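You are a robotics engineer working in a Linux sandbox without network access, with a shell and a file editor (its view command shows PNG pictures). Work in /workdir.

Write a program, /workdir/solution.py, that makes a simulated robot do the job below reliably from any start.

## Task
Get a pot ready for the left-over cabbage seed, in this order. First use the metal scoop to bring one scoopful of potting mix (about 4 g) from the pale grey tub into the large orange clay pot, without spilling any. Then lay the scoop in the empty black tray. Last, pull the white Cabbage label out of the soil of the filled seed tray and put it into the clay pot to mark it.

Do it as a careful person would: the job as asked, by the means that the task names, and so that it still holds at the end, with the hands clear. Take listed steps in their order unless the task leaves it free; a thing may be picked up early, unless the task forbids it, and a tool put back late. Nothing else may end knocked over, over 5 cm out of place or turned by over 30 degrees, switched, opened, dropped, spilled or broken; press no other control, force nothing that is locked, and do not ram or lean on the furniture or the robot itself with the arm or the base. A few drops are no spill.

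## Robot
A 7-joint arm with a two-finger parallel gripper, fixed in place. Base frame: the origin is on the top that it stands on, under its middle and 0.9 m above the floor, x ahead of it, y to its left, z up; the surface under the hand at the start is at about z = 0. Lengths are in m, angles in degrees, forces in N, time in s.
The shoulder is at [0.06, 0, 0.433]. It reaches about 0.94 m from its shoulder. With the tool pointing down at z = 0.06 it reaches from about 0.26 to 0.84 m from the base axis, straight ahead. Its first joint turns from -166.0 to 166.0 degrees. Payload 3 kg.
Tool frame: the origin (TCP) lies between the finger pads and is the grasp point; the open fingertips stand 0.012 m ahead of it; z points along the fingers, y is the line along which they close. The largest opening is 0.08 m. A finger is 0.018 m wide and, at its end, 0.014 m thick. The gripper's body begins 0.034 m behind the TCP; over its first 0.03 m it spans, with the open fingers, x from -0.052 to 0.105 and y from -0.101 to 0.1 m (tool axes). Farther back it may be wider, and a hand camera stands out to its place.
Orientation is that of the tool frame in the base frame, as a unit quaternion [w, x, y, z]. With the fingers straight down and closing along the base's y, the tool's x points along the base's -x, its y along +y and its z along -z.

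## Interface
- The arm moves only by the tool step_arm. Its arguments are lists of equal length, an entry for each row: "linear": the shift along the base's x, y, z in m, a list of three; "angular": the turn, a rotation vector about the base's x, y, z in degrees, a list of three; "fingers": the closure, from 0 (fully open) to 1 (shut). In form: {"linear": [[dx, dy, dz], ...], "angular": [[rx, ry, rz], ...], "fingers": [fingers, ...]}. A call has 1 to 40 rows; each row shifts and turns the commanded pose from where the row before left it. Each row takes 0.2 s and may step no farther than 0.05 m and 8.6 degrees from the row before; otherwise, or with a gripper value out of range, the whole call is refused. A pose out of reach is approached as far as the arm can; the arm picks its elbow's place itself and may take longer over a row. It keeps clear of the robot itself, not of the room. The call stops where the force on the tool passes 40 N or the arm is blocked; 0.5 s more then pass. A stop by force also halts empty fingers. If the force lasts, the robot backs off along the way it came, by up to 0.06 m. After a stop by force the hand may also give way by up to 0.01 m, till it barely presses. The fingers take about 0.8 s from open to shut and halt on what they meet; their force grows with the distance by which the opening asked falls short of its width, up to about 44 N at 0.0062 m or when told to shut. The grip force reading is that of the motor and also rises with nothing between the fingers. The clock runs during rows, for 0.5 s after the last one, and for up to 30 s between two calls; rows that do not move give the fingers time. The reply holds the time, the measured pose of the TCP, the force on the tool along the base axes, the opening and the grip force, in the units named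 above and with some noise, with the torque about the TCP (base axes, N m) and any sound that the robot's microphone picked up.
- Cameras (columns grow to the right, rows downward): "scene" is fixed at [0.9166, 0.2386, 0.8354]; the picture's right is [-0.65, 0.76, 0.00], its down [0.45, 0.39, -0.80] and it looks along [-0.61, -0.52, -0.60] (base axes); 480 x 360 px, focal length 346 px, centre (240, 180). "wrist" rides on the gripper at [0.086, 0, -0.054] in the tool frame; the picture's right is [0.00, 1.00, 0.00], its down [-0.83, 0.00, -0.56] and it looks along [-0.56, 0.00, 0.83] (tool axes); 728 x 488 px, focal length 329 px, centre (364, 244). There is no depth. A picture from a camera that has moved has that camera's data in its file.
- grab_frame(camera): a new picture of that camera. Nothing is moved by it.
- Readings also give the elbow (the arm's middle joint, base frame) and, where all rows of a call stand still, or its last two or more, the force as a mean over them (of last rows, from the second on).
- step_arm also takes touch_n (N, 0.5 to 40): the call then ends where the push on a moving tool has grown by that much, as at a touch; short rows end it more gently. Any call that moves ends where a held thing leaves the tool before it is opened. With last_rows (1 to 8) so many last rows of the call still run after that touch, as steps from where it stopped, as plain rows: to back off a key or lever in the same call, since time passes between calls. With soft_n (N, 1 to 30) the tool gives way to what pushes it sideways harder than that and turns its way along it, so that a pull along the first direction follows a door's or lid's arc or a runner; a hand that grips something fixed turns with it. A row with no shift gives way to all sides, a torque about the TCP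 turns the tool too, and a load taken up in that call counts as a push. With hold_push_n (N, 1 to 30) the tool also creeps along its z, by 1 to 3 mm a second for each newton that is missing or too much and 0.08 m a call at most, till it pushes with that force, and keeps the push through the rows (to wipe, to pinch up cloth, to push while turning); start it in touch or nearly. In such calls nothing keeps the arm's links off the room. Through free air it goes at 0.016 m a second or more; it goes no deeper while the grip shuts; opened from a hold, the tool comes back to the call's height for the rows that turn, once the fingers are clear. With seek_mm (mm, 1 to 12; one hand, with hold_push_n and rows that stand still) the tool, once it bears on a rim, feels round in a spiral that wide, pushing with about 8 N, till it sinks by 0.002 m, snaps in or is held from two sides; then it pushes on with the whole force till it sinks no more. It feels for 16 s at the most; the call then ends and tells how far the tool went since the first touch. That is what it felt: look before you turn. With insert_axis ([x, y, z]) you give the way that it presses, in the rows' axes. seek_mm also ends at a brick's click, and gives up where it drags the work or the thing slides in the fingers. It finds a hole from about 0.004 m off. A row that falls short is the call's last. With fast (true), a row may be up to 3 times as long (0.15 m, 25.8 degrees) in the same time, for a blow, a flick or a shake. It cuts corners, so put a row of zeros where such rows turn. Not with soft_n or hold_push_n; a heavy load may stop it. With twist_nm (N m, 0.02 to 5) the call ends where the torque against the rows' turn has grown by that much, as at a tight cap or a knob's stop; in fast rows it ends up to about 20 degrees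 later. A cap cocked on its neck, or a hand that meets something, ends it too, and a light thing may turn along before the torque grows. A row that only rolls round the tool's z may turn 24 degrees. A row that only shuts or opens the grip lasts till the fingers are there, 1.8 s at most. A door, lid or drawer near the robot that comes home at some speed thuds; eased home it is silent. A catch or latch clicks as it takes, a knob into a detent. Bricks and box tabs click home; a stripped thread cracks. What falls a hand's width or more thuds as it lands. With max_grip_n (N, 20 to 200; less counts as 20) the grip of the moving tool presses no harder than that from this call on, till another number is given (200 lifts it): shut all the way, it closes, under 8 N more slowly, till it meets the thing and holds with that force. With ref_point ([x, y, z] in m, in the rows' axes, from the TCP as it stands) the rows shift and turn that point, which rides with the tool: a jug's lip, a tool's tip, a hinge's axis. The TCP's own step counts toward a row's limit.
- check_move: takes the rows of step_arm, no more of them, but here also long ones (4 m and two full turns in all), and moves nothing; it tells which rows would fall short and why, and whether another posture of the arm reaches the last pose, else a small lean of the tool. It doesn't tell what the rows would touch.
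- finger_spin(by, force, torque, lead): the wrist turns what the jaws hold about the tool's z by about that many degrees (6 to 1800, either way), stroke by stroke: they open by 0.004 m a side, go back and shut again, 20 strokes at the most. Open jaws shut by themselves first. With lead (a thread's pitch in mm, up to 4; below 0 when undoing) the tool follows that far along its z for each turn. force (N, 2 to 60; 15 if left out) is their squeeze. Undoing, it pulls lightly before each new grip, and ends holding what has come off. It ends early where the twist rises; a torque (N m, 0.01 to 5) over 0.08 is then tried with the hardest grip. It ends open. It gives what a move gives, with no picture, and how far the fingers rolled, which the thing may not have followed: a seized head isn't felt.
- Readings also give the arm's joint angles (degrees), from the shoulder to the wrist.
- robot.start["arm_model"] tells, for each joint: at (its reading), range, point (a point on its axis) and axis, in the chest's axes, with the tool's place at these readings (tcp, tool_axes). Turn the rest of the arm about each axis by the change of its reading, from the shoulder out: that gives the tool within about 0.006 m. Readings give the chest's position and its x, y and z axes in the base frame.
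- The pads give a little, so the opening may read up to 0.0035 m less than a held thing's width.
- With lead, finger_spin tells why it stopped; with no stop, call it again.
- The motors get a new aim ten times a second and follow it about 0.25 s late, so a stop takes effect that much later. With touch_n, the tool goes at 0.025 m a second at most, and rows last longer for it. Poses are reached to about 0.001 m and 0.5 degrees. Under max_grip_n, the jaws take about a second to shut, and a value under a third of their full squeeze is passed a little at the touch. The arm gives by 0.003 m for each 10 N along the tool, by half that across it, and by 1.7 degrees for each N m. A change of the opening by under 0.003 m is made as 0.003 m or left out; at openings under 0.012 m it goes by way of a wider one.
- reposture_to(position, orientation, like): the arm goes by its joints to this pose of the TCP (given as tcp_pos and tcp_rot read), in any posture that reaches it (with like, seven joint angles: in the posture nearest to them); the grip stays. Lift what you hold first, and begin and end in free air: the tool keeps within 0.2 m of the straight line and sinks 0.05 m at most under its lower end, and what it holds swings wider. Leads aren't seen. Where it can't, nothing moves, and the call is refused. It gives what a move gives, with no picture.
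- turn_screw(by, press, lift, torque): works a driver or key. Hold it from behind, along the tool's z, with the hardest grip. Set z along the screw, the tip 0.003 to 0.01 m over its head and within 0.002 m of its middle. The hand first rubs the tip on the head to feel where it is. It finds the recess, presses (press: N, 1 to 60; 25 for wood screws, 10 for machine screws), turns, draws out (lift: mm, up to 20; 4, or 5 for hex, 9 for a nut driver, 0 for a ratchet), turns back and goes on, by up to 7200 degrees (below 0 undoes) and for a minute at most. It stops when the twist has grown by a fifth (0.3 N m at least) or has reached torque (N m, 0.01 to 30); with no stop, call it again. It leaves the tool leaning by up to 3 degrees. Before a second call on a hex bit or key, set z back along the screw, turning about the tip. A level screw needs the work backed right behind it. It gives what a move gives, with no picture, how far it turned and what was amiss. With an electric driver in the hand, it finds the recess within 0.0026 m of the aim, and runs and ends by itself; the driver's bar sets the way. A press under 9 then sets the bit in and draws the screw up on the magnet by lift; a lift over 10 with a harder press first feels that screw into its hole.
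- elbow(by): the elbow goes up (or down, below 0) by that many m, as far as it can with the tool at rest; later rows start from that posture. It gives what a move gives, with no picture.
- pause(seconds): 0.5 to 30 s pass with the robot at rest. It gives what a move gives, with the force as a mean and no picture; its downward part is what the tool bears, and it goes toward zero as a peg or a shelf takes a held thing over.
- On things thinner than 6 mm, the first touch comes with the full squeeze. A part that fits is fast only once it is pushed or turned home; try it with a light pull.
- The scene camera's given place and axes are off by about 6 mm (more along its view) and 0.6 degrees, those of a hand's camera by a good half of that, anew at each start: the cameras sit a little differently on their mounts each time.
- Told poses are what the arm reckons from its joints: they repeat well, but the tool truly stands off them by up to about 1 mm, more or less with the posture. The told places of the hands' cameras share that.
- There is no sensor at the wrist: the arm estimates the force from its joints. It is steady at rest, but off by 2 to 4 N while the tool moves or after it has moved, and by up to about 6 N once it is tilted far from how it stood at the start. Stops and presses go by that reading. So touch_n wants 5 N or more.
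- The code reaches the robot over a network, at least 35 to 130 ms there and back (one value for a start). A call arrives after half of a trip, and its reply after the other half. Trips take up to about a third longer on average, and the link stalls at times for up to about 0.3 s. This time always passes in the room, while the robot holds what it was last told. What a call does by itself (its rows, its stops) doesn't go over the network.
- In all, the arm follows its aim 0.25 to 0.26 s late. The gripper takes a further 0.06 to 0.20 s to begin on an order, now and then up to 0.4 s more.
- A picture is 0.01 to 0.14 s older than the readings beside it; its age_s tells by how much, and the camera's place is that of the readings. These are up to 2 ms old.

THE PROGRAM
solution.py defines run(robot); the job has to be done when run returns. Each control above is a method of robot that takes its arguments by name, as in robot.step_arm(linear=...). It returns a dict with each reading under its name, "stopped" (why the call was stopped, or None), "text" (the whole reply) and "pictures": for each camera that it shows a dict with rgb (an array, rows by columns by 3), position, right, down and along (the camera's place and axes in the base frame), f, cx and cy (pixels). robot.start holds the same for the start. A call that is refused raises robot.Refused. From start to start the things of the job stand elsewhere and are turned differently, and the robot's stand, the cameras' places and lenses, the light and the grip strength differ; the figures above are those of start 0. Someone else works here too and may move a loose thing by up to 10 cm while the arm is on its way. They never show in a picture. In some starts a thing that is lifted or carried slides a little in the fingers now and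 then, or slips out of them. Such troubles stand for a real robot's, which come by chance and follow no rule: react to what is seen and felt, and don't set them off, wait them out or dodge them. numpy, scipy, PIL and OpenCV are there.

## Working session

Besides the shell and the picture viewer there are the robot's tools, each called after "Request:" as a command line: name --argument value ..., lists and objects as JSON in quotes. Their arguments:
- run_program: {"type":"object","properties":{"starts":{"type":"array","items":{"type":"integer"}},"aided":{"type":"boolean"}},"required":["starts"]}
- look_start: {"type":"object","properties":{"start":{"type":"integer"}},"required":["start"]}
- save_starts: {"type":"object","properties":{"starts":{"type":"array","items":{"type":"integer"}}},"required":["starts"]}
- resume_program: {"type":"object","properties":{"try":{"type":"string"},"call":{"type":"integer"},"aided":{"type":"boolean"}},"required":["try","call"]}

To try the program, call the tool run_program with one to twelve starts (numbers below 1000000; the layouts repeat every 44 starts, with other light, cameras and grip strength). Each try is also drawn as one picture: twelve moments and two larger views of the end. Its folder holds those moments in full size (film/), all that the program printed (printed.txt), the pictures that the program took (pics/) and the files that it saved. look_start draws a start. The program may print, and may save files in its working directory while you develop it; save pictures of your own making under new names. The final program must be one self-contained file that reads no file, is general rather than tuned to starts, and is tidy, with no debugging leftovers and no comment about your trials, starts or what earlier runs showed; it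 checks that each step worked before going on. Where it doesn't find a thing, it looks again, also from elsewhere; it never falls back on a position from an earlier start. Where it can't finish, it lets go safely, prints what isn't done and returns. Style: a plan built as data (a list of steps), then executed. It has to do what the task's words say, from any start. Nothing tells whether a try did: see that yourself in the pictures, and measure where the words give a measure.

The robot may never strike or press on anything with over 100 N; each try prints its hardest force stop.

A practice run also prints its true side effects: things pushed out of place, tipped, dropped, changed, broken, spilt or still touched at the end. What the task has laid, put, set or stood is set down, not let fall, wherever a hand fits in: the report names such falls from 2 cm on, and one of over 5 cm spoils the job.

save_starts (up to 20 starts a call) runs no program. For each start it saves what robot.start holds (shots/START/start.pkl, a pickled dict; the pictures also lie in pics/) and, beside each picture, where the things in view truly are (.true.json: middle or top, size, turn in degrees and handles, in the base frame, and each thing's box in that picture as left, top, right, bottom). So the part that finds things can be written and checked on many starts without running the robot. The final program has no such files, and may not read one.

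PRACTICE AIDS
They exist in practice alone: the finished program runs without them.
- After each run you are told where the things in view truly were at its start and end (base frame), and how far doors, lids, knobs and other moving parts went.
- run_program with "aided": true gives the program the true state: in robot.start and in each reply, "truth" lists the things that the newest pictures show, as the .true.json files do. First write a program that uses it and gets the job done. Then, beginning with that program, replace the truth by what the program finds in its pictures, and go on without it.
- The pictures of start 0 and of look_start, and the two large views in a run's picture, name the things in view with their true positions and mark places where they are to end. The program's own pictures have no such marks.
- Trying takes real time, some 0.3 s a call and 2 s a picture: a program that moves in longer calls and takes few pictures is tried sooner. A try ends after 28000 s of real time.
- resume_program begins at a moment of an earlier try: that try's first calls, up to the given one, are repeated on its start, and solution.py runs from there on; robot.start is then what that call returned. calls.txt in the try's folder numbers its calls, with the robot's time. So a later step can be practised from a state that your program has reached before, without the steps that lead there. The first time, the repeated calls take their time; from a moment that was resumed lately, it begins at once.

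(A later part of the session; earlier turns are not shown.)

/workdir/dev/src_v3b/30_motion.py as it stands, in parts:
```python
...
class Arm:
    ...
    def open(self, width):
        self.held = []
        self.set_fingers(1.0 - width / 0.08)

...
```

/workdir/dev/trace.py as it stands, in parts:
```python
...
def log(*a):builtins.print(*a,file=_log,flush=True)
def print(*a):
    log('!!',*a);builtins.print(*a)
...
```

```bash
cd /workdir && ls runs/054_start8534/pics | head -8; cat dev/pic.py; cat /tmp/lib.py; python3 dev/pic.py 054_start8534 2 1 - 1 2 3 4 7 8; grep -n -i "force stop\|hardest\|40" runs/054_start8534/calls.txt | head; cat runs/054_start8534/printed.txt | tail -5
```

```text
050_wrist.json
050_wrist.png
058_wrist.json
058_wrist.png
064_wrist.json
064_wrist.png
078_wrist.json
078_wrist.png
"""pic.py run cols scale crop(x0,y0,x1,y1 or -) n... : montage of a run's wrist pictures by PIC number"""
import sys,glob,cv2,numpy as np
run,cols,sc,cr=sys.argv[1],int(sys.argv[2]),float(sys.argv[3]),sys.argv[4]
ims=[]
for a in sys.argv[5:]:
    if '_' in a: run=a;continue
    F=sorted(glob.glob('/workdir/runs/%s/pics/*_wrist.png'%run));im=cv2.imread(F[int(a)])
    if cr!='-':x0,y0,x1,y1=map(int,cr.split(','));im=im[y0:y1,x0:x1]
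    im=cv2.resize(im,None,fx=sc,fy=sc,interpolation=cv2.INTER_AREA if sc<1 else cv2.INTER_CUBIC)
    cv2.putText(im,run.replace('start','')+' '+a,(4,14),0,.45,(0,255,255),1);ims.append(im)
while len(ims)%cols: ims.append(ims[0]*0)
cv2.imwrite('/tmp/m.png',np.vstack([np.hstack(ims[i:i+cols]) for i in range(0,len(ims),cols)]))
import sys,glob,json,re,cv2,numpy as np
exec(''.join(open(f).read() for f in sorted(glob.glob('/workdir/src/[1-7]*.py'))))
np.set_printoptions(precision=3,suppress=True)
def pic(f):
    j=json.load(open(f[:-4]+'.json'));j=j.get('camera',j) if isinstance(j.get('camera'),dict) else j
    j['rgb']=cv2.imread(f)[...,::-1];return j
def load(run,idx,opening=.08,first=1):
    F=sorted(glob.glob('/workdir/runs/%s/pics/*_wrist.png'%run));p=pic(F[first])
    white=white_of(p);mount=camera_mount(View(p,white,np.eye(4)))
    return [View(pic(F[i]),white,mount).hide_robot(opening) for i in idx]
def draw(v,look,pose,half=110,sc=2):
    px=v.project(carry(pose,look.edges[:,:3]));c=px.mean()
    im=cv2.resize(v.rgb[...,::-1],None,fx=sc,fy=sc,interpolation=cv2.INTER_CUBIC)
    for p in px: cv2.circle(im,(int((p.real+.5)*sc),int((p.imag+.5)*sc)),1,(0,0,255),-1)
    im=cv2.copyMakeBorder(im,900,900,900,900,0);x,y=int(np.clip(c.real,0,728)*sc)+900,int(np.clip(c.imag,0,488)*sc)+900
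    return im[y-half*sc:y+half*sc,x-half*sc:x+half*sc]
30:30 40.6 s step_arm
31:31 40.6 s check_move
40:40 59.3 s step_arm
140:140 203.4 s grab_frame
225:225 400.0 s pause
226:226 400.1 s grab_frame
227:227 400.5 s check_move
228:228 403.8 s step_arm
229:229 403.9 s check_move
230:230 404.9 s pause
bring_scoop_into_reach: the scoop lies out of reach
bring_scoop_into_reach: the scoop lies out of reach
bring_scoop_into_reach: the scoop lies out of reach
bring_scoop_into_reach: the scoop is not to be seen
Not done: things found, scoop within reach, scoop in hand
```

```bash
cd /workdir && cat src/60_moves.py
```

```text
# ---------------------------------------------------------------- grips and paths

def lifted(poses, *heights):
    return [shift(z=height) @ poses for height in heights]


def riding(balls, grip):
    """A held thing's balls in the tool frame; a grip is the tool's pose in the thing's frame."""
    return np.column_stack([carry(inverse(grip), balls[:, :3]), balls[:, 3]]).tolist()


def handle_grip(back, lean, roll, flip, shallow=0.0):
    return shift(-back, 0, 0.001) @ turn('x', roll) @ shift(z=shallow) @ turn('y', -lean) @ turn('z', flip) @ DOWN


def dip_of(grip):
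    """The angle by which the fingers point down across the scoop's length."""
    return np.degrees(np.arctan2(np.hypot(*grip[1:3, 2]), grip[0, 2]))


def working_grips():
    """Grips from behind, in which the hand's camera looks into the bowl."""
    choices = list(product((0.05, 0.043), (57, 53), (0, -11, 11, -22, 22)))
    return (np.array([handle_grip(back, lean, roll, 180) for back, lean, roll in choices]),
            np.array([(0.05 - back) * 20 + (57 - lean) / 20 + abs(roll) / 80 for back, lean, roll in choices]))


def fetching_grips():
    """Any grip on the handle's straight part, which serves to set the scoop elsewhere."""
    choices = list(product((0.054, 0.068), (-35, -15, 0, 25, 50), range(0, 360, 10), (0, 180), (0, 0.003)))
    return (np.array([handle_grip(*choice) for choice in choices]),
            np.array([4 * (back - 0.054) + abs(lean) / 300 + 30 * shallow for back, lean, _, _, shallow in choices]))


def label_grips(most_skew):
    """Pinches of the label's faces at a top corner. Skew gains reach, but much of it wedges the label in the soil."""
    skews = np.linspace(-most_skew, most_skew, 7)
    choices = list(product((-1, 1), range(10, 91, 10), skews, (0, 180), (0.004, 0.008, 0.012)))
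    grips = [shift(0, -side * aside, aside / 2 - 0.01) @ turn('z', side * 90 + skew) @ turn('y', dip + 90)
             @ turn('z', flip) for side, dip, skew, flip, aside in choices]
    return np.array(grips), np.array([(skew / 10) ** 2 + aside * 40 + (90 - dip) / 200
                                      for _, dip, skew, _, aside in choices])


# A path of the scoop lists, for its lip: the way ahead of a vessel's axis, the height, the pitch and the roll.
def hovering(shape):
    """Nose up over a vessel, where the camera sees the rim on both sides of the handle."""
    return 0.06, shape['height'] + 0.065, -10, 0


def digging_path(depth, top):
    """Down by the near wall and across the middle, so as not to shove the tub; then up, and far back."""
    return [hovering(VESSELS['tub']), (0, 0.16, 45, 0), (-0.012, 0.122, 60, 0), (-0.02, depth + 0.03, 66, 0),
            (-0.02, depth, 66, 0), (0.014, depth, 52, 0), (0.02, 0.05, 44, 0), (0.022, 0.08, 36, 0),
            (0.025, 0.14, 20, 0), (0.02, 0.18, -5, 0), (0.02, 0.21, -15, 0), (0.02, top, -30, 0), (0.02, top, -48, 0)]


def pouring_path(shape, over):
    """The lip curls up and keeps mix back, so the scoop is rolled over as well as tipped."""
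    path = [(0.01, 0.05, -8, 0), (0, 0.01, 18, 0), (0, -0.008, 35, 0), (0.012, -0.022, 47, np.copysign(30, over)),
            (0.015, -0.022, 47, over), (0.015, 0.06, 47, over)]
    return [hovering(shape)] + [(ahead, shape['height'] + height, pitch, roll) for ahead, height, pitch, roll in path]


def scoop_moves(paths, place, grip, prices=0.0):
    """Each of the paths at a place, from every side that faces the robot."""
    yaws = heading(place[:3, 3] - SHOULDER) + np.arange(-105, 106, 15)
    keys = [[placed(place[:3, 3], yaw) @ placed((ahead, 0, height), 0, pitch)
             @ shift(*-SCOOP_LIP) @ turn('x', roll) @ grip for ahead, height, pitch, roll in path]
            for yaw, path in product(yaws, paths)]
    return Moves(np.swapaxes(keys, 0, 1), np.resize(prices, len(keys)), finger_balls(0.022), gap=0.008)


def pouring_moves(scene, name, grip, rolls=(-140, 140)):
    paths = [pouring_path(VESSELS[name], over) for over in rolls]
    return scoop_moves(paths, scene[name], grip, (140 - np.abs(rolls)) / 50)


def looking_moves(target, bearing, back, height):
    """Poses that show a target clear of the fingers, from above and back along a bearing."""
    tools, prices = [], []
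    for swing, part, roll in product((0, -15, 15), (1, 0.75, 1.25), range(0, 360, 45)):
        eye = target - unit(bearing + swing) * back * part + [0, 0, height]
        dip = np.degrees(np.arctan2(height, back * part))
        tools.append(placed(eye, bearing + swing, dip + 90) @ turn('z', roll) @ turn('x', -8) @ inverse(HAND_CAMERA))
        prices.append(abs(swing) / 150 + abs(part - 1) / 3)
    return Moves([tools], np.array(prices), finger_balls(0.08), gap=0.03)


def scoop_room(poses, scene):
    """Distance from scoops in these poses to the things around them, the bench left aside."""
    points = carry(np.array(poses), SCOOP_BALLS[:, :3])
    return (things_gap(points, scene) - SCOOP_BALLS[:, 3]).min(axis=-1)


def headroom(poses, scene):
    """The least room that scoops have while they are lifted straight up."""
    return scoop_room(lifted(poses, 0.02, 0.05, 0.08, 0.11), scene).min(axis=0)


def on_bench(poses, scene):
    """Whether scoops in these poses lie between things that stand on the bench, and so away from its edges."""
    feet = [ring(0.13, 0), carry(scene['scoop'], SCOOP_BALLS[:, :3])]
    feet += [carry(scene[name], corners(-TRAY_HALF, TRAY_HALF)) for name in ('tray', 'seed tray')]
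    sides = ConvexHull(np.vstack(feet)[:, :2]).equations
    bowl = carry(poses, [(0, 0, 0), (0.08, 0, 0)])[..., :2]
    return (bowl @ sides[:, :2].T + sides[:, 2] < 0.001).all(axis=(-1, -2))


def route_is_free(route, scene):
    poses = np.array(dense(route, 0.02))
    room = scoop_room(poses, scene).min()
    return on_bench(poses, scene).all() and room > min(0.012, scoop_room(route[0], scene) - 0.002)


def grasping_moves(poses, grips, prices):
    tools = (poses[:, None] @ grips).reshape(-1, 4, 4)
    return Moves(lifted(tools, 0.11, 0.04, 0), np.tile(prices, len(poses)), finger_balls(0.044), gap=0.002)


def taking_moves(scene):
    return grasping_moves(scene['scoop'][None], *working_grips())


def regrasp_places(scene, near):
    """Free places between the stand and the tub where the scoop can be given a working grip, and their costs."""
    toward = shift(SHOULDER[0]) @ turn('z', heading(scene['tub'][:3, 3] - SHOULDER))
    spots = np.random.default_rng(0).uniform([0.15, -0.25, 0, 0, 0, -180], [0.6, 0.25, 0, 0, 0, 180], (12000, 6))
    poses = toward @ nudges(spots) @ inverse(SCOOP_MIDDLE) @ SCOOP_REST
    poses = poses[on_bench(poses, scene) & (scoop_room(poses, scene) > 0.02)][:1200]
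    room = headroom(poses, scene)
    poses, room = poses[room > 0.02], room[room > 0.02]
    moves = grasping_moves(poses, working_grips()[0][:1], [0.0])
    index, cost = replace(moves, gap=0.004).possible(scene, near, 2500)
    return poses[index[cost < 0.6]], (cost + np.exp(-room[index] / 0.02))[cost < 0.6]


def fetching_moves(scene, near):
    """Take the scoop any way that suits and set it down for a working grip."""
    scoop = scene['scoop']
    grips, prices = fetching_grips()
    index, prices = grasping_moves(scoop[None], grips, prices).possible(scene, near, 900)
    grips, prices = grips[index[prices < 1]][:30], prices[prices < 1][:30]
    places, costs = regrasp_places(scene, near)
    if not len(grips) or not len(places):
        raise Unreachable('the handle lies out of reach')
    costs = costs + rows_along([scoop, places]) / 60
    routes = []
    for i, lift in product(cheapest(costs, 60), (0.015, 0.15)):
        route = [scoop, shift(z=lift) @ scoop, *lifted(places[i], lift, 0.012, 0.001)]
        if route_is_free(route, scene):
            routes.append((route, costs[i] + lift * 5))
    choices = list(product(zip(grips, prices), sorted(routes, key=lambda route: route[1])[:24]))
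    keys = [lifted(scoop @ grip, 0.11, 0.04) + [pose @ grip for pose in route] + lifted(route[-1] @ grip, 0.11)
            for (grip, _), (route, _) in choices]
    if not choices:
        raise Unreachable('the scoop cannot be lifted here')
    prices = np.array([price + cost for (_, price), (_, cost) in choices])
    return Moves(np.swapaxes(keys, 0, 1), prices, finger_balls(0.044), gap=0.002)


def drawing_moves(scene, near):
    """Press the shut fingers into the bowl and draw the scoop out to where its handle lies free."""
    scoop = scene['scoop']
    floor = levelled(scoop) @ shift(z=BOWL[:, 3].min())
    stances = list(product((0.05, 0.07, 0.095), (10, 22, 33, 45), range(0, 360, 20), (0, -25, 25, 180)))
    presses = np.array([floor @ placed((x, 0, 0), toward, lean) @ turn('z', spin)
                        @ shift(z=0.012 + 0.007 * np.tan(np.radians(lean))) @ DOWN
                        for x, lean, toward, spin in stances])
    awkward = np.array([float(x > 0.08) + float(lean > 40) for x, lean, _, _ in stances])
    hand = [(0, y, -0.02, 0.012) for y in (-0.012, 0.012)]
    index, _ = Moves(lifted(presses, 0.09, 0), awkward, hand, gap=0.004).possible(scene, near, 2500)
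    pulls = []
    for bearing, length in product(range(0, 360, 15), (0.07, 0.1, 0.13, 0.16)):
        pull = shift(*unit(bearing) * length)
        handle = carry(pull @ scoop, [(-0.04, 0, 0.04)])[0]
        cramp = max(0, 0.3 - np.hypot(*(handle - SHOULDER)[:2])) + max(0, 0.1 - things_gap(handle, scene))
        if route_is_free([scoop, pull @ scoop], scene):
            pulls.append((pull, 15 * cramp + 2 * length))
    choices = list(product(index[:30], sorted(pulls, key=lambda pull: pull[1])[:16]))
    if not choices:
        raise Unreachable('the scoop lies out of reach')
    keys = [lifted(presses[i], 0.09, 0.012, 0) + lifted(pull @ presses[i], 0, 0.11) for i, (pull, _) in choices]
    prices = np.array([awkward[i] + price for i, (_, price) in choices])
    return Moves(np.swapaxes(keys, 0, 1), prices, hand, gap=0.004)


def laying_moves(scene, grip):
    """A scoop that has sagged in the fingers meets the floor with its lip and swings back as it is lowered."""
    roll = np.clip(-roll_of(grip), -11, 11)
    floor = scene['tray'] @ shift(z=TRAY_FLOOR + SCOOP_REST[2, 3])
    poses = np.array([floor @ placed((x, y, 0), yaw, 0, roll) @ inverse(SCOOP_MIDDLE)
                      for x, y, yaw in product(np.linspace(-0.12, 0.12, 7), (-0.03, 0, 0.03), range(0, 360, 15))])
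    room = scoop_room(poses, scene)
    poses, room = poses[room > 0.02], room[room > 0.02]
    tools = poses @ grip @ turn('y', min(0.0, dip_of(grip) - 32))
    return Moves(lifted(tools, 0.15, 0.07, 0.014, 0.001), np.exp(-room / 0.025), finger_balls(0.04), gap=0.002)


def pulling_moves(scene, name, most_skew):
    """Take the label by its faces if it stands, and by its edges if it has fallen."""
    if name == 'label':
        grips, prices = label_grips(most_skew)
        return Moves(lifted(scene[name] @ grips, 0.06, 0.045, 0.03, 0.015, 0), prices, finger_balls(0.026))
    choices = list(product((0.025, 0.045, 0.07), range(-50, 51, 10), (0, 180)))
    grips = [shift(0.012, 0, -along) @ turn('y', -90 - lean) @ turn('z', flip) for along, lean, flip in choices]
    prices = [along * 10 + abs(lean - np.copysign(30, 0.05 - along)) / 100 for along, lean, _ in choices]
    return Moves(lifted(scene[name] @ np.array(grips), 0.06, 0.012, 0), np.array(prices))


def inward_moves(tool, balls):
    """Draw the hand in from full stretch, so that it carries over places that it can reach down to."""
    outward = (tool[:3, 3] - SHOULDER) * [1, 1, 0]
    excess = outward * max(0, 1 - EASY_REACH / np.linalg.norm(outward))
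    parts = np.array([1, 0.7, 0.4])
    return Moves([[shift(*-excess * part) @ tool for part in parts]], 3 * (1 - parts), balls, gap=0.015)


def sliding_moves(scene, pull):
    """Press the shut fingers on the middle of the seed tray and slide it over the bench."""
    tray = scene['seed tray']
    rim = carry(shift(*pull) @ tray, rectangle(*TRAY_HALF[:2], TRAY_HEIGHT)[:, :3])
    if things_gap(rim, {name: scene[name] for name in scene if name != 'seed tray'}).min() < 0.01:
        raise Unreachable('there is no room to slide the seed tray')
    middle = tray @ shift(z=SEED_TRAY_HEIGHT + 0.012)
    presses = np.array([middle @ turn('z', yaw) @ DOWN for yaw in range(0, 360, 20)])
    return Moves(lifted(presses, 0.11, 0.012, 0) + lifted(shift(*pull) @ presses, 0, 0.11))


def planting_moves(scene, grip, opening):
    """The label as deep in the pot as the hand allows; it may be tipped far about the fingers' closing line."""
    across = turn('z', 90 * round(abs(grip[1, 1]))) @ shift(z=0.05) @ grip
    turns = [(placed((0, 0, 0), yaw, pitch, roll) @ across, abs(roll) > 75)
             for yaw, pitch, roll in product(range(0, 360, 20), (0, -20, 20), range(-165, 166, 15))]
    choices = [(scene['pot'] @ shift(z=height) @ tool, height * 40 + 3 * head_down)
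               for height in np.arange(0.066, 0.125, 0.007) for tool, head_down in turns if tool[2, 2] < -0.7]
    tools, prices = map(np.array, zip(*choices))
    return Moves(lifted(tools, 0.17, 0.08, 0.02, 0), prices, finger_balls(opening) + riding(LABEL_BALLS, grip),
                 gap=0.005, room=7)
```

View /tmp/m.png

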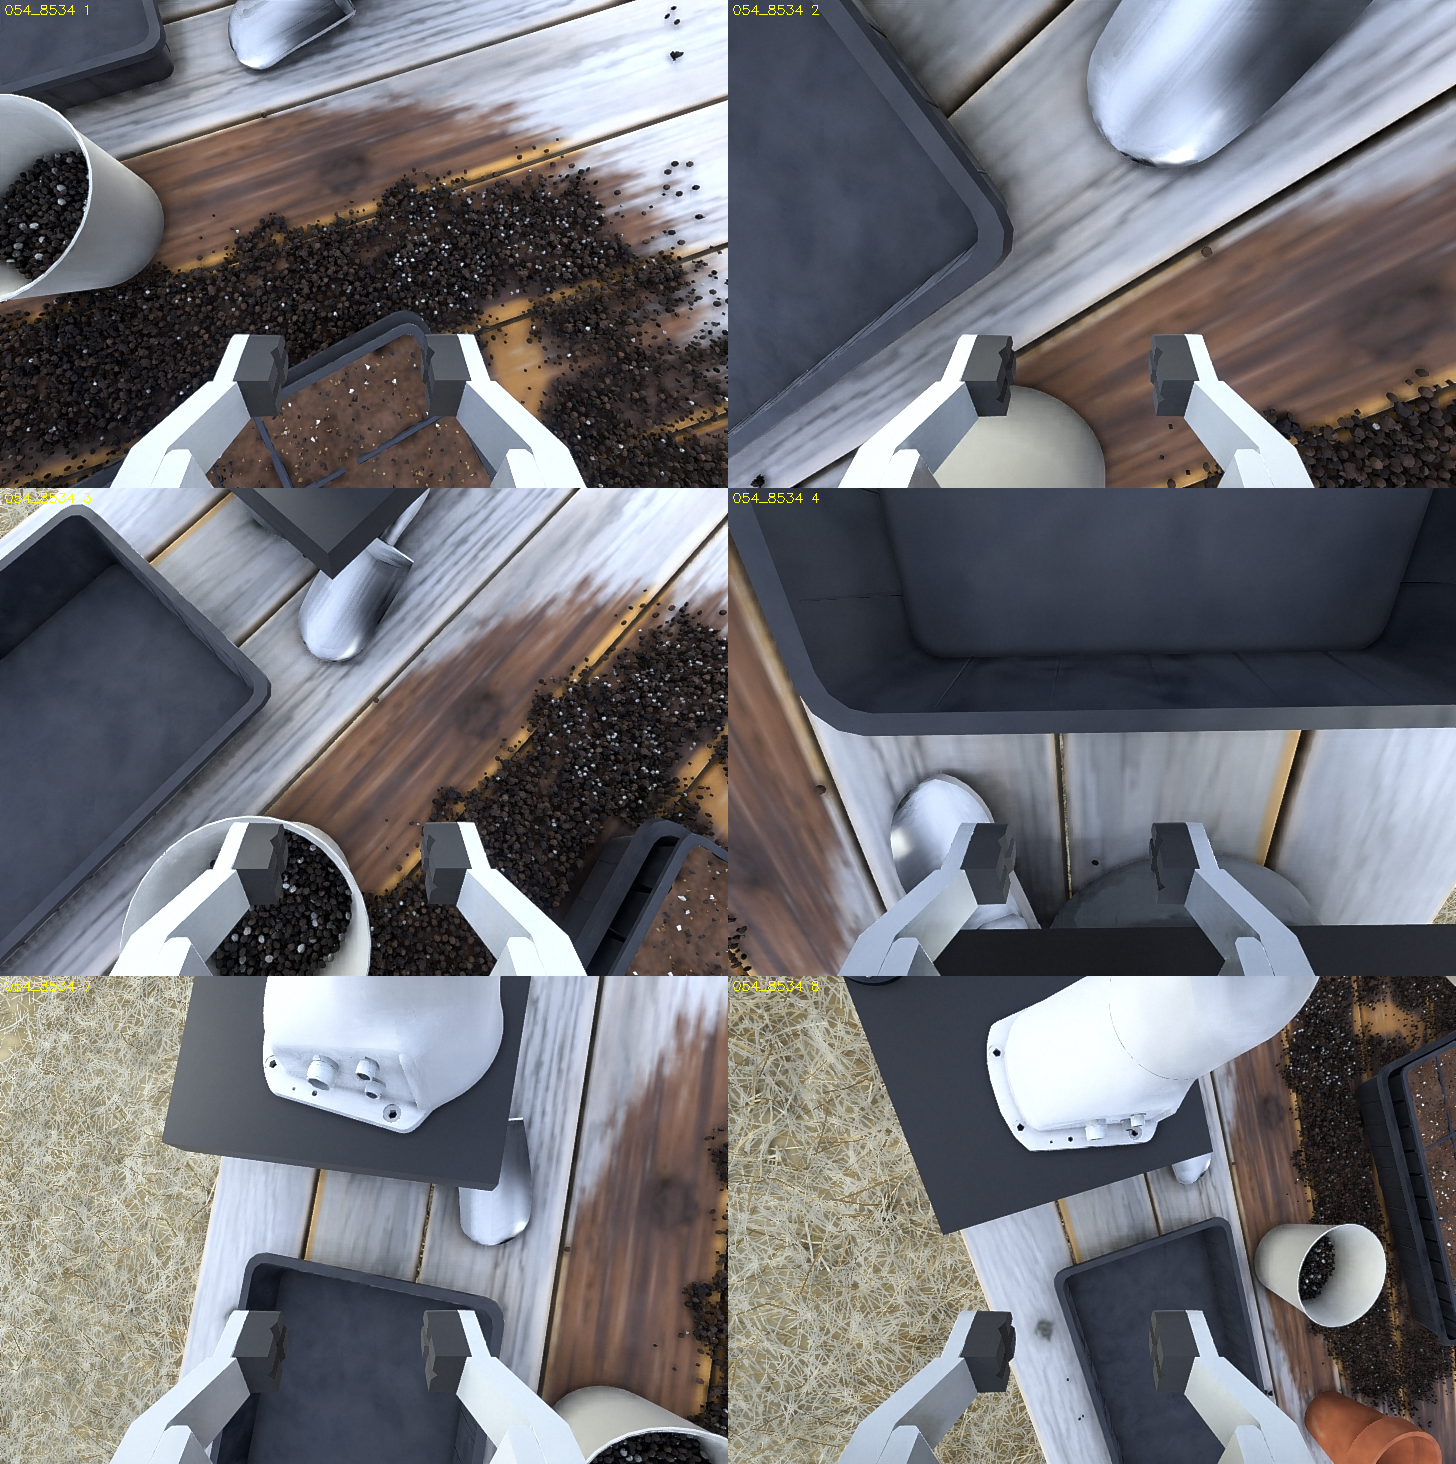

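```bash
cd /workdir && python3 - <<'E'
import glob,re,numpy as np
rows=[]
for f in sorted(glob.glob('runs/*/log.txt')):
    r=f.split('/')[1]
    if int(r[:3])<36 or r.startswith('054'): continue
    step=''
    for l in open(f):
        if l.startswith('## '): step=l.split()[1]
        m=re.match(r' found scoop \[(\S+) (\S+) (\S+) .*\] e(\S+) t(\S+) s(\S+)',l)
        if m: rows.append((r,step,*map(float,m.groups())))
print(len(rows), len({r[0] for r in rows}))
acc=[r for r in rows if r[5]>0.5 and r[5]+r[6]>1.15 and r[7]>0.6]
print(len(acc))
for r in sorted(acc,key=lambda r:r[5])[:40]: print(r)
print(np.percentile([r[5] for r in acc],[1,5,10,25,50,90]))
E
cat dev/trace.py | head -60; ls runs | cut -c1-3 | uniq -c | tail -22
```

```text
312 63
287
('039_start1464', 'bring_scoop_into_reach', 0.0843, -0.3122, 0.0246, 0.51, 0.96, 1.0)
('043_start3136', 'survey', 0.2364, -0.1621, 0.0246, 0.51, 0.94, 2.98)
('047_start4638', 'survey', 0.2633, 0.0623, 0.0246, 0.53, 0.95, 3.94)
('039_start1464', 'fetch_scoop', 0.0861, -0.3111, 0.0246, 0.55, 0.95, 1.0)
('036_start371', 'survey', 0.2595, -0.004, 0.0246, 0.57, 0.97, 3.18)
('037_start371', 'survey', 0.2601, -0.0041, 0.0246, 0.57, 0.97, 3.18)
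('039_start371', 'survey', 0.2595, -0.0041, 0.0246, 0.57, 0.98, 3.19)
('039_start1464', 'bring_scoop_into_reach', 0.238, -0.1613, 0.0246, 0.58, 0.94, 1.0)
('040_start2460', 'bring_scoop_into_reach', 0.3498, -0.0188, 0.0246, 0.58, 0.97, 1.0)
('036_start236', 'survey', 0.3387, -0.1317, 0.0246, 0.59, 0.91, 4.57)
('036_start461', 'survey', 0.2118, -0.007, 0.0246, 0.61, 0.99, 3.6)
('043_start3566', 'bring_scoop_into_reach', 0.3466, 0.2515, 0.0246, 0.61, 0.95, 1.0)
('037_start1150', 'bring_scoop_into_reach', 0.3415, 0.2482, 0.0246, 0.62, 0.98, 1.0)
('037_start236', 'survey', 0.3378, -0.1329, 0.0246, 0.62, 0.89, 4.57)
('043_start3136', 'bring_scoop_into_reach', 0.2374, -0.1618, 0.0246, 0.62, 0.86, 1.0)
('036_start236', 'bring_scoop_into_reach', 0.3334, -0.1313, 0.0246, 0.63, 0.96, 1.0)
('039_start1240', 'survey', 0.2246, 0.0526, 0.0246, 0.63, 0.98, 2.28)
('039_start1464', 'survey', 0.2373, -0.1587, 0.0246, 0.63, 0.94, 4.15)
('040_start2190', 'survey', 0.1056, -0.2344, 0.0246, 0.63, 0.92, 4.33)
('047_start4497', 'survey', 0.2379, -0.0453, 0.0246, 0.63, 0.98, 3.34)
('036_start551', 'bring_scoop_into_reach', 0.313, 0.2398, 0.0246, 0.65, 0.85, 1.0)
('037_start236', 'bring_scoop_into_reach', 0.3334, -0.1315, 0.0246, 0.65, 0.97, 1.0)
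('039_start1611', 'bring_scoop_into_reach', 0.3011, 0.0129, 0.0246, 0.65, 0.97, 1.0)
('036_start461', 'slide', 0.3298, 0.0231, 0.0246, 0.66, 0.91, 1.0)
('037_start1240', 'survey', 0.2195, 0.051, 0.0246, 0.66, 0.97, 2.29)
('039_start1521', 'survey', 0.4521, -0.2323, 0.0246, 0.66, 0.89, 4.86)
('036_start416', 'bring_scoop_into_reach', 0.2043, 0.1711, 0.0246, 0.67, 0.92, 1.0)
('039_start1611', 'survey', 0.305, 0.0117, 0.0246, 0.67, 0.92, 3.91)
('043_start3348', 'survey', 0.3037, 0.2571, 0.0246, 0.67, 0.9, 4.44)
('036_start146', 'survey', 0.2207, -0.0614, 0.0246, 0.68, 0.86, 3.78)
('036_start461', 'bring_scoop_into_reach', 0.205, -0.0033, 0.0246, 0.68, 0.98, 1.0)
('037_start146', 'survey', 0.2212, -0.0613, 0.0246, 0.68, 0.86, 3.8)
('037_start970', 'bring_scoop_into_reach', 0.3462, 0.2487, 0.0246, 0.68, 0.96, 1.0)
('043_start3402', 'slide', 0.3665, -0.0488, 0.0246, 0.68, 0.98, 1.0)
('036_start506', 'bring_scoop_into_reach', 0.1784, 0.2595, 0.0246, 0.7, 0.95, 1.0)
('037_start146', 'bring_scoop_into_reach', 0.2201, -0.0625, 0.0246, 0.7, 0.86, 1.0)
('040_start2145', 'fetch_scoop', 0.3358, 0.1477, 0.0246, 0.7, 0.94, 1.0)
('040_start2190', 'bring_scoop_into_reach', 0.1013, -0.2342, 0.0246, 0.7, 0.88, 1.0)
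('043_start3296', 'survey', 0.3484, -0.024, 0.0246, 0.7, 0.98, 5.0)
('043_start3348', 'fetch_scoop', 0.1867, 0.3033, 0.0246, 0.7, 0.84, 1.0)
[0.5472 0.623  0.676  0.75   0.82   0.904 ]


# ---- dev tracing
import builtins,time,os,pickle
_log=open('log.txt','w')
def log(*a):builtins.print(*a,file=_log,flush=True)
def print(*a):
    log('!!',*a);builtins.print(*a)
def _p(P):return '[%.4f %.4f %.4f y%.1f p%.1f r%.1f]'%(*P[:3,3],heading(P[:3,0]),np.degrees(np.arcsin(-np.clip(P[2,0],-1,1))),np.degrees(np.arctan2(P[2,1],P[2,2])))
_note=Arm.note
def note(s,l):
    log('   t',l['time_s'],l['tcp_pos'],l['joint angles'],'F',l['ft_force'],'w',l['gripper_width'],l['stopped'] or '',l.get('sound',''));return _note(s,l)
Arm.note=note
_N=[0]
_pic=Job.picture
def picture(s):
    _N[0]+=1;log('PIC',_N[0]);return _pic(s)
Job.picture=picture
def _name(l):return next((k for k,v in LOOKS.items() if v is l),'?')
def _fit(f):return '%s e%.2f t%.2f s%.2f'%(_p(f.pose),f.edge,f.tint,f.seen)
_found,_fitted,_depth=found,fitted,[0]
def found(l,*a):
    _depth[0]+=1;f=_found(l,*a);_depth[0]-=1;log(' found',_name(l),_fit(f));return f
def fitted(l,p,*a,**k):
    f=_fitted(l,p,*a,**k)
    if not _depth[0] and _name(l)!='?':log(' fitted',_name(l),_fit(f),'moved %.1f'%(1e3*np.linalg.norm((f.pose-p)[:3,3])))
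    return f
_hand=scoop_in_hand
def scoop_in_hand(v,g):
    f=_hand(v,g);D=inverse(handle_grip(.05,57,0,180)@inverse(v.tool)@f.pose)
    log(' hand',_fit(f),'grip',(inverse(f.pose)@v.tool)[:3,3].round(4),'dip %.1f'%np.degrees(np.arcsin(-(inverse(f.pose)@v.tool)[2,2])));return f
_load=load_of
def load_of(v,s):
    r=_load(v,s);log(' load %.2f g lip %.2f pitch %.1f'%(*r[:2],np.degrees(np.arcsin(-s[2,0]))));return r
_shows=label_shows_in
def label_shows_in(*a):
    r=_shows(*a);log(' label shows',r);return r
def _traced(f):
    def w(job,*a):
        log('##',f.__name__,a[0] if a and isinstance(a[0],str) else '','t',job.arm.reading['time_s'],'lip %.4f'%job.lip_height);return f(job,*a)
    w.__name__=f.__name__;return w
fetch_scoop,tip_out,dig,put_back=map(_traced,(fetch_scoop,tip_out,dig,put_back))
Job.slide=_traced(Job.slide)
_weigh=weigh
def weigh(job,k):
    r=_weigh(job,k);log(' WEIGHT %.2f'%r,'lip %.4f'%job.lip_height,'pic',_N[0]);builtins.print('(w %.1f h %.0f)'%(r,job.lip_height*1e3),end=' ');return r
PLAN=[replace(s,action=_traced(s.action)) for s in PLAN]
      1 033
     12 034
      4 035
     12 036
     12 037
      1 038
     12 039
     12 040
      1 041
      1 042
     12 043
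     12 044
      1 045
      1 046
      2 047
     12 048
      1 049
     12 050
      1 051
      1 052
      1 053
      1 054
```

```bash
cd /workdir && ./build.sh && python3 -m pyflakes solution.py 2>&1 | head; awk 'length>120{print FILENAME":"NR": "length}' solution.py; python3 -c "
import ast,re
s=open('solution.py').read();t=ast.parse(s)
names=[n.name for n in ast.walk(t) if isinstance(n,(ast.FunctionDef,ast.ClassDef))]
for n in t.body:
    if isinstance(n,ast.Assign):
        for x in ast.walk(n.targets[0]):
            if isinstance(x,ast.Name):names.append(x.id)
    if isinstance(n,(ast.Import,ast.ImportFrom)):
        names+=[a.asname or a.name for a in n.names]
print([n for n in names if len(re.findall(r'\b'+n+r'\b',s))<2])
import solution;print(len(s.splitlines()))"; grep -n "open(\|print(" solution.py | grep -v "arm.open\|def open\|self.open"; cat src/10_geom.py src/20_arm.py src/30_motion.py
```

```text
python3.13: No module named pyflakes
['__post_init__', '__getitem__']
1666
1656:            print('Not done:', ', '.join(step.result for step in steps))
1663:            print(f'{step.action.__name__}: {trouble}')
1666:    print('Done.')
"""Get a pot ready: a scoopful of mix into the clay pot, the scoop into the black tray, the label into the pot.

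Things are found by fitting their outlines and colours to pictures of the hand's camera. Every move is chosen
from many alternatives by rehearsing them with a model of the arm. PLAN, at the end, lists the steps.
"""
from collections import Counter
from contextlib import suppress
from dataclasses import dataclass, field, replace
from itertools import product

import cv2
import numpy as np
from scipy.spatial import ConvexHull
from scipy.spatial.transform import Rotation


# ---------------------------------------------------------------- poses (4 x 4 matrices)

def shift(x=0.0, y=0.0, z=0.0):
    pose = np.eye(4)
    pose[:3, 3] = x, y, z
    return pose


def turn(axis, degrees):
    i, j = {'x': (1, 2), 'y': (2, 0), 'z': (0, 1)}[axis]
    c, s = np.cos(np.radians(degrees)), np.sin(np.radians(degrees))
    pose = np.eye(4)
    pose[[i, i, j, j], [i, j, i, j]] = c, -s, s, c
    return pose


def placed(point, yaw=0.0, pitch=0.0, roll=0.0):
    """A pose at a point; a positive pitch dips its x axis."""
    return shift(*point) @ turn('z', yaw) @ turn('y', pitch) @ turn('x', roll)


def nudges(amounts):
    """Poses from rows of a shift and a rotation vector in degrees."""
    poses = np.tile(np.eye(4), np.shape(amounts)[:-1] + (1, 1))
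    poses[..., :3, 3] = amounts[..., :3]
    poses[..., :3, :3] = Rotation.from_rotvec(amounts[..., 3:], degrees=True).as_matrix()
    return poses


def inverse(pose):
    return np.linalg.inv(pose)


def carry(pose, points):
    return np.asarray(points) @ np.swapaxes(pose[..., :3, :3], -1, -2) + pose[..., None, :3, 3]


def difference(start, end):
    """Shift and rotation vector (radians) from one pose, or stack of poses, to another."""
    spin = end[..., :3, :3] @ np.swapaxes(start[..., :3, :3], -1, -2)
    return end[..., :3, 3] - start[..., :3, 3], Rotation.from_matrix(spin).as_rotvec()


def between(start, end, step=0.03, angle=7.0):
    """Evenly spaced poses after start, up to and with end; works on stacks too."""
    start, end = np.broadcast_arrays(start, end)
    line, spin = difference(start, end)
    count = int(np.ceil(max(np.linalg.norm(line, axis=-1).max() / step,
                            np.degrees(np.linalg.norm(spin, axis=-1).max()) / angle, 1e-3)))
    poses = []
    for part in np.arange(1, count + 1) / count:
        pose = start.copy()
        pose[..., :3, 3] += line * part
        pose[..., :3, :3] = Rotation.from_rotvec(spin * part).as_matrix() @ start[..., :3, :3]
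        poses.append(pose)
    return poses


def heading(vector):
    return float(np.degrees(np.arctan2(vector[1], vector[0])))


def levelled(pose):
    return placed(pose[:3, 3], heading(pose[:3, 0]))


def unit(degrees):
    return np.array([np.cos(np.radians(degrees)), np.sin(np.radians(degrees)), 0.0])


# ---------------------------------------------------------------- the arm's shape and kinematics

SHOULDER = np.array([0.06, 0.0, 0.433])
LINKS = [shift(*SHOULDER), turn('x', -90), turn('x', 90) @ shift(z=0.316), shift(0.0825) @ turn('x', 90),
         shift(-0.0825) @ turn('x', -90) @ shift(z=0.384), turn('x', 90), shift(0.088) @ turn('x', 90)]
FLANGE_TO_TOOL = shift(z=0.207) @ turn('z', 135)
JOINT_SIGN = np.array([1, 1, 1, -1, 1, -1, 1])
JOINT_ZERO = np.array([0, 0, 0, 0, 0, 180, 45])
JOINT_LOW = np.array([-164, -99, -164, 30, -164, -33, -209])
JOINT_HIGH = np.array([164, 99, 164, 174, 164, 179, 119])
JOINT_ROOM = 2.5  # degrees to keep from those limits
STRAIGHT_ELBOW = 27  # the fourth joint's reading where the arm is fully stretched
EASY_REACH = 0.73  # out to here the hand reaches the bench, however it is turned
DOWN = turn('y', 180)
HAND_CAMERA = shift(0.0862, 0, -0.0542) @ turn('y', -34.2) @ turn('z', 90)

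# Balls (x, y, z, radius) that cover the links, by the index of the link's frame; 7 is the tool.
ARM_BALLS = {
    3: [(0, 0, -0.04, 0.06), (0, 0, 0.05, 0.06), (-0.08, 0.095, 0, 0.06)],
    4: [(0, 0.03, 0, 0.052), (0, 0.082, 0, 0.05), (0, 0, -0.22, 0.058), (0, 0.052, -0.17, 0.045),
        (0, 0.085, -0.11, 0.035), (0, 0.09, -0.06, 0.038)],
    5: [(0, 0, 0.009, 0.052), (0.088, 0.035, 0, 0.048), (0.088, -0.015, 0, 0.048)],
    6: [(0, 0, 0.07, 0.046), (0.025, 0.045, 0.082, 0.025), (0.045, 0.025, 0.082, 0.025),
        (0.042, 0.06, 0.085, 0.02), (0.06, 0.042, 0.085, 0.02)],
    7: [(0, y, z, r) for y in (-0.078, -0.047, -0.016, 0.016, 0.047, 0.078)
        for z, r in ((-0.056, 0.024), (-0.08, 0.028))]
       + [(x, y, -0.04, 0.007) for x in (-0.011, 0.011) for y in (-0.094, 0.094)]
       + [(0.092, 0, -0.063, 0.023), (0.06, 0, -0.085, 0.012), (-0.038, 0, -0.066, 0.02),
          (-0.038, 0, -0.088, 0.02)],
}


def frames(joints):
    """Frames of the seven links and the tool for a stack of postures (degrees)."""
    angle = np.radians(joints * JOINT_SIGN + JOINT_ZERO)
    spin = np.tile(np.eye(4), angle.shape + (1, 1))
    spin[..., 0, 0] = spin[..., 1, 1] = np.cos(angle)
    spin[..., 1, 0] = np.sin(angle)
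    spin[..., 0, 1] = -np.sin(angle)
    chain = [LINKS[0] @ spin[:, 0]]
    for i in range(1, 7):
        chain.append(chain[-1] @ LINKS[i] @ spin[:, i])
    return np.stack(chain + [chain[-1] @ FLANGE_TO_TOOL], axis=1)


def follow(joints, goals, rounds):
    """Postures that reach the goals by least joint motion, as the arm does, and their misses (m)."""
    for left in range(rounds, -1, -1):
        chain = frames(joints)
        error = np.concatenate(difference(chain[:, 7], goals), axis=1)
        if not left:
            return joints, np.linalg.norm(error * [1, 1, 1, 0.2, 0.2, 0.2], axis=1)
        axes = chain[:, :7, :3, 2] * JOINT_SIGN[:, None]
        rates = np.concatenate([np.cross(axes, chain[:, 7:, :3, 3] - chain[:, :7, :3, 3]), axes], axis=2)
        square = np.swapaxes(rates, 1, 2) @ rates + 2e-5 * np.eye(6)
        step = np.degrees(rates @ np.linalg.solve(square, error[..., None]))[..., 0]
        step /= np.maximum(1, np.abs(step).max(axis=1, keepdims=True) / 25)
        joints = np.clip(joints + step, JOINT_LOW, JOINT_HIGH)


def postures(goals, tries, near):
    """Several postures for each goal, one of them sought from near: the goals' indices and the postures."""
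    index = np.repeat(np.arange(len(goals)), tries)
    rng = np.random.default_rng(0)
    seeds = rng.uniform([-50, -20, -70, 50, -120, -20, -200], [50, 80, 70, 160, 120, 130, 110], (len(index), 7))
    seeds[:, 0] += np.degrees(np.arctan2(goals[index, 1, 3], goals[index, 0, 3] - SHOULDER[0]))
    seeds[::tries] = near
    joints, miss = follow(np.clip(seeds, JOINT_LOW, JOINT_HIGH), goals[index], 22)
    return index[miss < 5e-4], joints[miss < 5e-4]


def joint_room(joints):
    return np.minimum(joints - JOINT_LOW, JOINT_HIGH - joints).min(axis=1)


def finger_balls(opening):
    y = opening / 2
    return [(0, side * (y + out), z, r) for side in (-1, 1)
            for out, z, r in ((0.007, 0.003, 0.009), (0.012, -0.02, 0.012))]


# ---------------------------------------------------------------- room for the arm

def box_gap(points, pose, half):
    over = np.abs((points - pose[:3, 3]) @ pose[:3, :3]) - half
    return np.linalg.norm(np.maximum(over, 0), axis=-1) + np.minimum(over.max(axis=-1), 0)


def rod_gap(points, start, end, radius):
    along = np.asarray(end) - start
    part = np.clip(((points - start) * along).sum(-1) / (along * along).sum(-1), 0, 1)
    return np.linalg.norm(points - start - part[..., None] * along, axis=-1) - radius


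def vessel_gap(points, pose, shape):
    flat = np.stack([np.linalg.norm(points[..., :2] - pose[:2, 3], axis=-1), points[..., 2]], axis=-1)
    wall = shape['wall'] / 2
    return rod_gap(flat, np.array([shape['foot'] - wall, 0]),
                   [shape['rim'] - wall, shape['height'] - wall], wall)


def stand_gap(points):
    return np.minimum.reduce([
        box_gap(points, shift(-0.022, 0.045, 0.085), [0.173, 0.172, 0.016]),
        rod_gap(points, np.array([0, 0, 0.0]), [0, 0, 0.02], 0.13),
        rod_gap(points, np.array([-0.16, 0.165, 0.1]), [-0.16, 0.165, 1.4], 0.04),
        rod_gap(points, np.array([0.06, 0, 0.1]), [0.06, 0, 0.16], 0.078),
        rod_gap(points, np.array([0.06, 0, 0.16]), SHOULDER, 0.066)])


def things_gap(points, scene):
    """Distance from points to the stand and the things whose places are known."""
    gaps = [stand_gap(points)]
    gaps += [vessel_gap(points, scene[name], shape) for name, shape in VESSELS.items() if name in scene]
    if 'seed tray' in scene:
        gaps.append(box_gap(points, scene['seed tray'], TRAY_HALF + [0, 0, SEED_TRAY_HEIGHT]))
    if 'tray' in scene:
        outside = box_gap(points, scene['tray'], TRAY_HALF + [0, 0, TRAY_HEIGHT])
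        hollow = box_gap(points, scene['tray'], TRAY_HALF + [-0.025, -0.025, 9])
        gaps.append(np.maximum(outside, -hollow))
    return np.minimum.reduce(gaps)


def room_gap(points, scene):
    return np.minimum(points[..., 2], things_gap(points, scene))


def clearance(joints, scene, extra=()):
    """Least distance from the arm, and from extra balls in the tool frame, to anything else."""
    chain = frames(joints)
    least = np.full(len(joints), np.inf)
    for link, balls in ARM_BALLS.items():
        balls = np.array(list(balls) + list(extra if link == 7 else ()))
        points = carry(chain[:, link], balls[:, :3])
        gap = room_gap(points, scene)
        if link >= 5:
            across = chain[:, 1, None, :3, 2] * 0.07
            gap = np.minimum.reduce([gap, rod_gap(points, SHOULDER - across, SHOULDER + across, 0.065),
                                     rod_gap(points, SHOULDER, chain[:, 2, None, :3, 3], 0.065)])
        if link == 7:
            gap = np.minimum(gap, rod_gap(points, chain[:, 3, None, :3, 3], chain[:, 4, None, :3, 3], 0.045))
        least = np.minimum(least, (gap - balls[:, 3]).min(axis=1))
    return least


# ---------------------------------------------------------------- planning and moving

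class Setback(Exception):
    """A step went wrong in a way that another attempt may mend."""


class Unreachable(Setback):
    """The arm cannot make a move."""


class Shifted(Setback):
    """What the hand holds has to be taken anew."""


def dense(keys, step=0.04, angle=8.0):
    return [pose for start, end in zip(keys, keys[1:]) for pose in between(start, end, step, angle)]


def rows_along(path):
    """How many rows at full stride it takes to follow path[:][i]."""
    steps = [difference(start, end) for start, end in zip(path, path[1:])]
    return sum(np.maximum(np.linalg.norm(line, axis=-1) / 0.04, np.linalg.norm(spin, axis=-1) / 0.14)
               for line, spin in steps)


def straying(way):
    """How far way[:][i] leads from the straight line between its ends."""
    points = np.array(way)[..., :3, 3]
    return rod_gap(points, points[0], points[-1] + 1e-6, 0).max(axis=0)


def rehearse(joints, index, path, scene, balls, gap, least_room=JOINT_ROOM):
    """Follow path[:][index] from each posture: costs (inf where it fails) and end postures."""
    cost, joints = np.zeros(len(joints)), joints.copy()
    for goals in path:
        live = np.flatnonzero(np.isfinite(cost))
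        if not len(live):
            break
        after, miss = follow(joints[live], goals[index[live]], 3)
        free, room = clearance(after, scene, balls), joint_room(after)
        stride = np.abs(after - joints[live]).max(axis=1)
        twist = (after[:, 2] / 150) ** 2 + (after[:, 4] / 200) ** 2 + np.exp(-np.abs(after[:, 1]) / 6) / 3
        strain = np.exp(-np.clip(free, 0, 1) / 0.012) + np.exp(-room / 8) + (stride / 30) ** 2 + twist
        fine = (miss < 1e-3) & (free > gap) & (room > least_room) & (stride < 24)
        cost[live] += np.where(fine, strain / len(path), np.inf)
        joints[live] = after
    return cost, joints


def cheapest(cost, count):
    return np.argsort(cost)[:min(count, np.isfinite(cost).sum())]


@dataclass
class Moves:
    """Alternative moves: number i goes through keys[:][i]. Balls are what rides with the tool."""
    keys: list
    prices: np.ndarray = 0.0
    balls: list = ()
    gap: float = 0.003
    room: float = JOINT_ROOM

    def __post_init__(self):
        self.keys = np.array(self.keys)
        self.prices = np.broadcast_to(self.prices, self.keys.shape[1])

    def __getitem__(self, i):
        return list(self.keys[:, i])

    def cost_from(self, joints, index, scene, lenience=0.0):
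        path = dense([self.keys[0], *self.keys])
        cost, after = rehearse(joints, index, path, scene, self.balls, max(self.gap - lenience, 0.001), self.room)
        return cost + self.prices[index], after

    def options(self, scene, near, tries):
        """Postures at the first key from which the move can be made: number, posture, cost, end posture."""
        tool = np.array(ARM_BALLS[7] + list(self.balls))
        free = (room_gap(carry(self.keys, tool[:, :3]), scene) - tool[:, 3]).min(axis=(0, 2))
        fit = np.flatnonzero(free > self.gap)
        if not len(fit):
            return fit, np.zeros((0, 7)), np.zeros(0), np.zeros((0, 7))
        index, joints = postures(self.keys[0, fit], max(3, tries // len(fit)), near)
        cost, after = self.cost_from(joints, fit[index], scene)
        best = cheapest(cost, len(cost))
        return fit[index[best]], joints[best], cost[best], after[best]

    def possible(self, scene, near, tries):
        """The numbers of the moves that can be made, cheapest first, and their costs."""
        index, _, cost, _ = self.options(scene, near, tries)
        first = np.sort(np.unique(index, return_index=True)[1])
        return index[first], cost[first]

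    def onward(self, joints, scene):
        """Costs, by posture and move, of going straight to the move and making it."""
        source, index = np.divmod(np.arange(len(joints) * len(self.prices)), len(self.prices))
        link = [frames(joints)[source, 7], self.keys[0, index]]
        cost, there = rehearse(joints[source], np.arange(len(index)), dense(link), scene, self.balls, self.gap)
        live = np.isfinite(cost)
        cost[live] += self.cost_from(there[live], index[live], scene)[0]
        return (cost + rows_along(link) / 150).reshape(len(joints), -1)


def ranked(cost, after, then, scene, count):
    """The cheapest of some plans, with the cost of going on from their end postures."""
    best = cheapest(cost, count)
    if then is None or not len(best):
        return best
    return best[cheapest(cost[best] + then.onward(after[best], scene).min(axis=1), count)]


def steered(start, goals, detours):
    """Tool poses that lead the arm from a posture toward each goal posture, by way of a detour."""
    middles = np.clip((start + goals) / 2 + detours, JOINT_LOW + 10, JOINT_HIGH - 10)
    joints, way = np.tile(start, (len(goals), 1)), []
    for target in (middles, goals):
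        for left in range(int(np.abs(target - joints).max() / 10) + 2, 0, -1):
            way.append(frames(joints + (target - joints) / left)[:, 7])
            joints = follow(joints, way[-1], 2)[0]
    return way


class Arm:
    """The robot's controls, in terms of poses."""

    def __init__(self, robot):
        self.robot = robot
        self.reading = robot.start
        self.aim = self.pose
        self.fingers = 1.0 - round(min(self.opening, 0.08) / 0.08, 2)
        self.held = []
        self.chance = np.random.default_rng(1)

    @property
    def pose(self):
        pose = shift(*self.reading['tcp_pos'])
        pose[:3, :3] = Rotation.from_quat(np.roll(self.reading['tcp_rot'], -1)).as_matrix()
        return pose

    @property
    def joints(self):
        return np.array(self.reading['joint angles'], float)

    @property
    def opening(self):
        return self.reading['gripper_width']

    def note(self, reading):
        self.reading = reading
        stopped = reading['stopped'] or ''
        if stopped or 'is now the measured' in reading['text']:
            self.aim = self.pose
        if self.held and ('left the tool' in stopped or self.opening < 0.0003):
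            self.held = []
            raise Setback('it slipped out of the fingers')
        return stopped

    def rows(self, path):
        """Rows through poses; the places are rounded as the robot rounds shifts, so that no error adds up."""
        poses = np.array([self.aim] + path)
        poses[:, :3, 3] = poses[:, :3, 3].round(4)
        line, spin = difference(poses[:-1], poses[1:])
        return dict(linear=line.tolist(), angular=np.degrees(spin).tolist(), fingers=[self.fingers] * len(path))

    def move(self, keys, step=0.04, angle=8.0, **limits):
        """Go through the poses in straight lines. With touch_n, tells whether something was met."""
        path = dense([self.aim, *keys], step, angle)
        for first in range(0, len(path), 40):
            part = path[first:first + 40]
            rows, self.aim = self.rows(part), part[-1]
            stopped = self.note(self.robot.step_arm(**rows, **limits))
            if stopped and 'touch_n' in limits:
                return True
            if stopped:
                raise Setback(f'the arm stopped: {stopped}')
        if np.linalg.norm(self.pose[:3, 3] - path[-1][:3, 3]) > 0.012:
            self.aim = self.pose
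            raise Setback('the arm fell short of its aim')
        return False

    def open(self, width):
        self.held = []
        self.set_fingers(1.0 - width / 0.08)

    def set_fingers(self, closure):
        self.fingers = closure
        self.note(self.robot.step_arm(**self.rows([self.aim])))

    def rise(self):
        """Lift a low hand, as far as that leaves the joints some room."""
        if self.aim[2, 3] > 0.3:
            return
        joints, top = self.joints[None], self.aim
        least_room = min(JOINT_ROOM, joint_room(joints)[0])
        for pose in between(self.aim, shift(z=0.12) @ self.aim, 0.02):
            joints = follow(joints, pose[None], 3)[0]
            if joint_room(joints)[0] <= least_room:
                break
            top = pose
        self.move([top], 0.02)

    def bend_elbow(self):
        """Rows do not bring back an elbow that has gone past straight; a move by the joints does."""
        goal = shift(*unit(heading(SHOULDER - self.aim[:3, 3])) * 0.03 + [0, 0, 0.03]) @ self.aim
        quaternion = np.roll(Rotation.from_matrix(goal[:3, :3]).as_quat(), 1)
        like = follow(self.joints[None], goal[None], 12)[0][0]
        self.note(self.robot.reposture_to(position=goal[:3, 3].tolist(), orientation=quaternion.tolist(),
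                                          like=like.tolist()))
        self.settle()

    def settle(self):
        """Come to rest; further rows are reckoned from where the tool then is."""
        self.note(self.robot.pause(seconds=0.5))
        self.aim = self.pose

    def glide(self, moves, scene):
        """Go gently, in a straight line, to the first pose of the cheapest move. Gives its number."""
        for number in cheapest(moves.onward(self.joints[None], scene)[0], 4):
            if self.within_reach(moves[number]):
                self.move(moves[number][:1], 0.025, 5)
                return number
        raise Unreachable('there is no straight way there')

    def approach(self, moves, scene, then=None):
        """Choose a move that leaves one of then possible, and travel to its first pose. Gives its number."""
        if self.joints[3] < STRAIGHT_ELBOW:
            self.bend_elbow()
        index, goals, cost, after = moves.options(scene, self.joints, 900)
        best = ranked(cost + np.linalg.norm(goals - self.joints, axis=1) / 800, after, then, scene, 80)
        if not len(best):
            raise Unreachable('it is out of reach')
        for sway in (0, 25, 40, 40, 55, 55, 55, 70, 70, 70, 85, 85):
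            some = np.resize(best, 160) if sway else best
            way = steered(self.joints, goals[some], self.chance.normal(0, sway, (len(some), 7)))
            cost, there = self.rehearsed(way, scene, 0.025)
            own, after = moves.cost_from(there, index[some], scene)
            cost = cost + own + rows_along([self.aim] + way) / (80 if self.held else 150)
            if self.held:
                stray = straying(way)
                cost = np.where(stray < 0.12 + (sway / 110) ** 2, cost + 3 * stray, np.inf)
            for i in ranked(cost, after, then, scene, 16)[:6]:
                travel, number = self.thinned([poses[i] for poses in way]), index[some[i]]
                if self.is_free(travel, scene) and self.within_reach(travel + moves[number][1:]):
                    self.move(travel)
                    left = moves.cost_from(self.joints[None], np.array([number]), scene, 0.003)[0][0]
                    if np.isfinite(left) and self.within_reach(moves[number]):
                        return number
                    break
        raise Unreachable('no way there was found for the arm')

    def rehearsed(self, way, scene, gap):
        """Costs and end postures of some ways from here, which keep their margins or at least the present ones."""
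        balls, count = finger_balls(self.opening) + self.held, len(way[0])
        gap = min(gap, clearance(self.joints[None], scene, balls)[0] - 0.002)
        room = min(JOINT_ROOM, joint_room(self.joints[None])[0] - 0.5)
        return rehearse(np.tile(self.joints, (count, 1)), np.arange(count), way, scene, balls, gap, room)

    def is_free(self, keys, scene):
        """Rehearse one way in steps so short that no thin rim can hide between two of them."""
        way = np.array(dense([self.aim, *keys], 0.02, 5))[:, None]
        return np.isfinite(self.rehearsed(way, scene, 0.018)[0][0])

    def thinned(self, way):
        """The way without the poses that lie less than a row beyond the one before."""
        kept = [self.aim]
        for pose, ahead in zip(way, way[1:]):
            if rows_along([kept[-1], ahead]) > 1:
                kept.append(pose)
        return kept[1:] + way[-1:]

    def within_reach(self, keys):
        try:
            return 'would fall short' not in self.robot.check_move(**self.rows(dense([self.aim, *keys], 1, 90)[:40]))
        except self.robot.Refused:
            return True
```

```bash
cd /workdir && cp solution.py dev/final_v4.py && rm -rf dev/src_v4 && cp -r src dev/src_v4
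```

```text
(no output)
```

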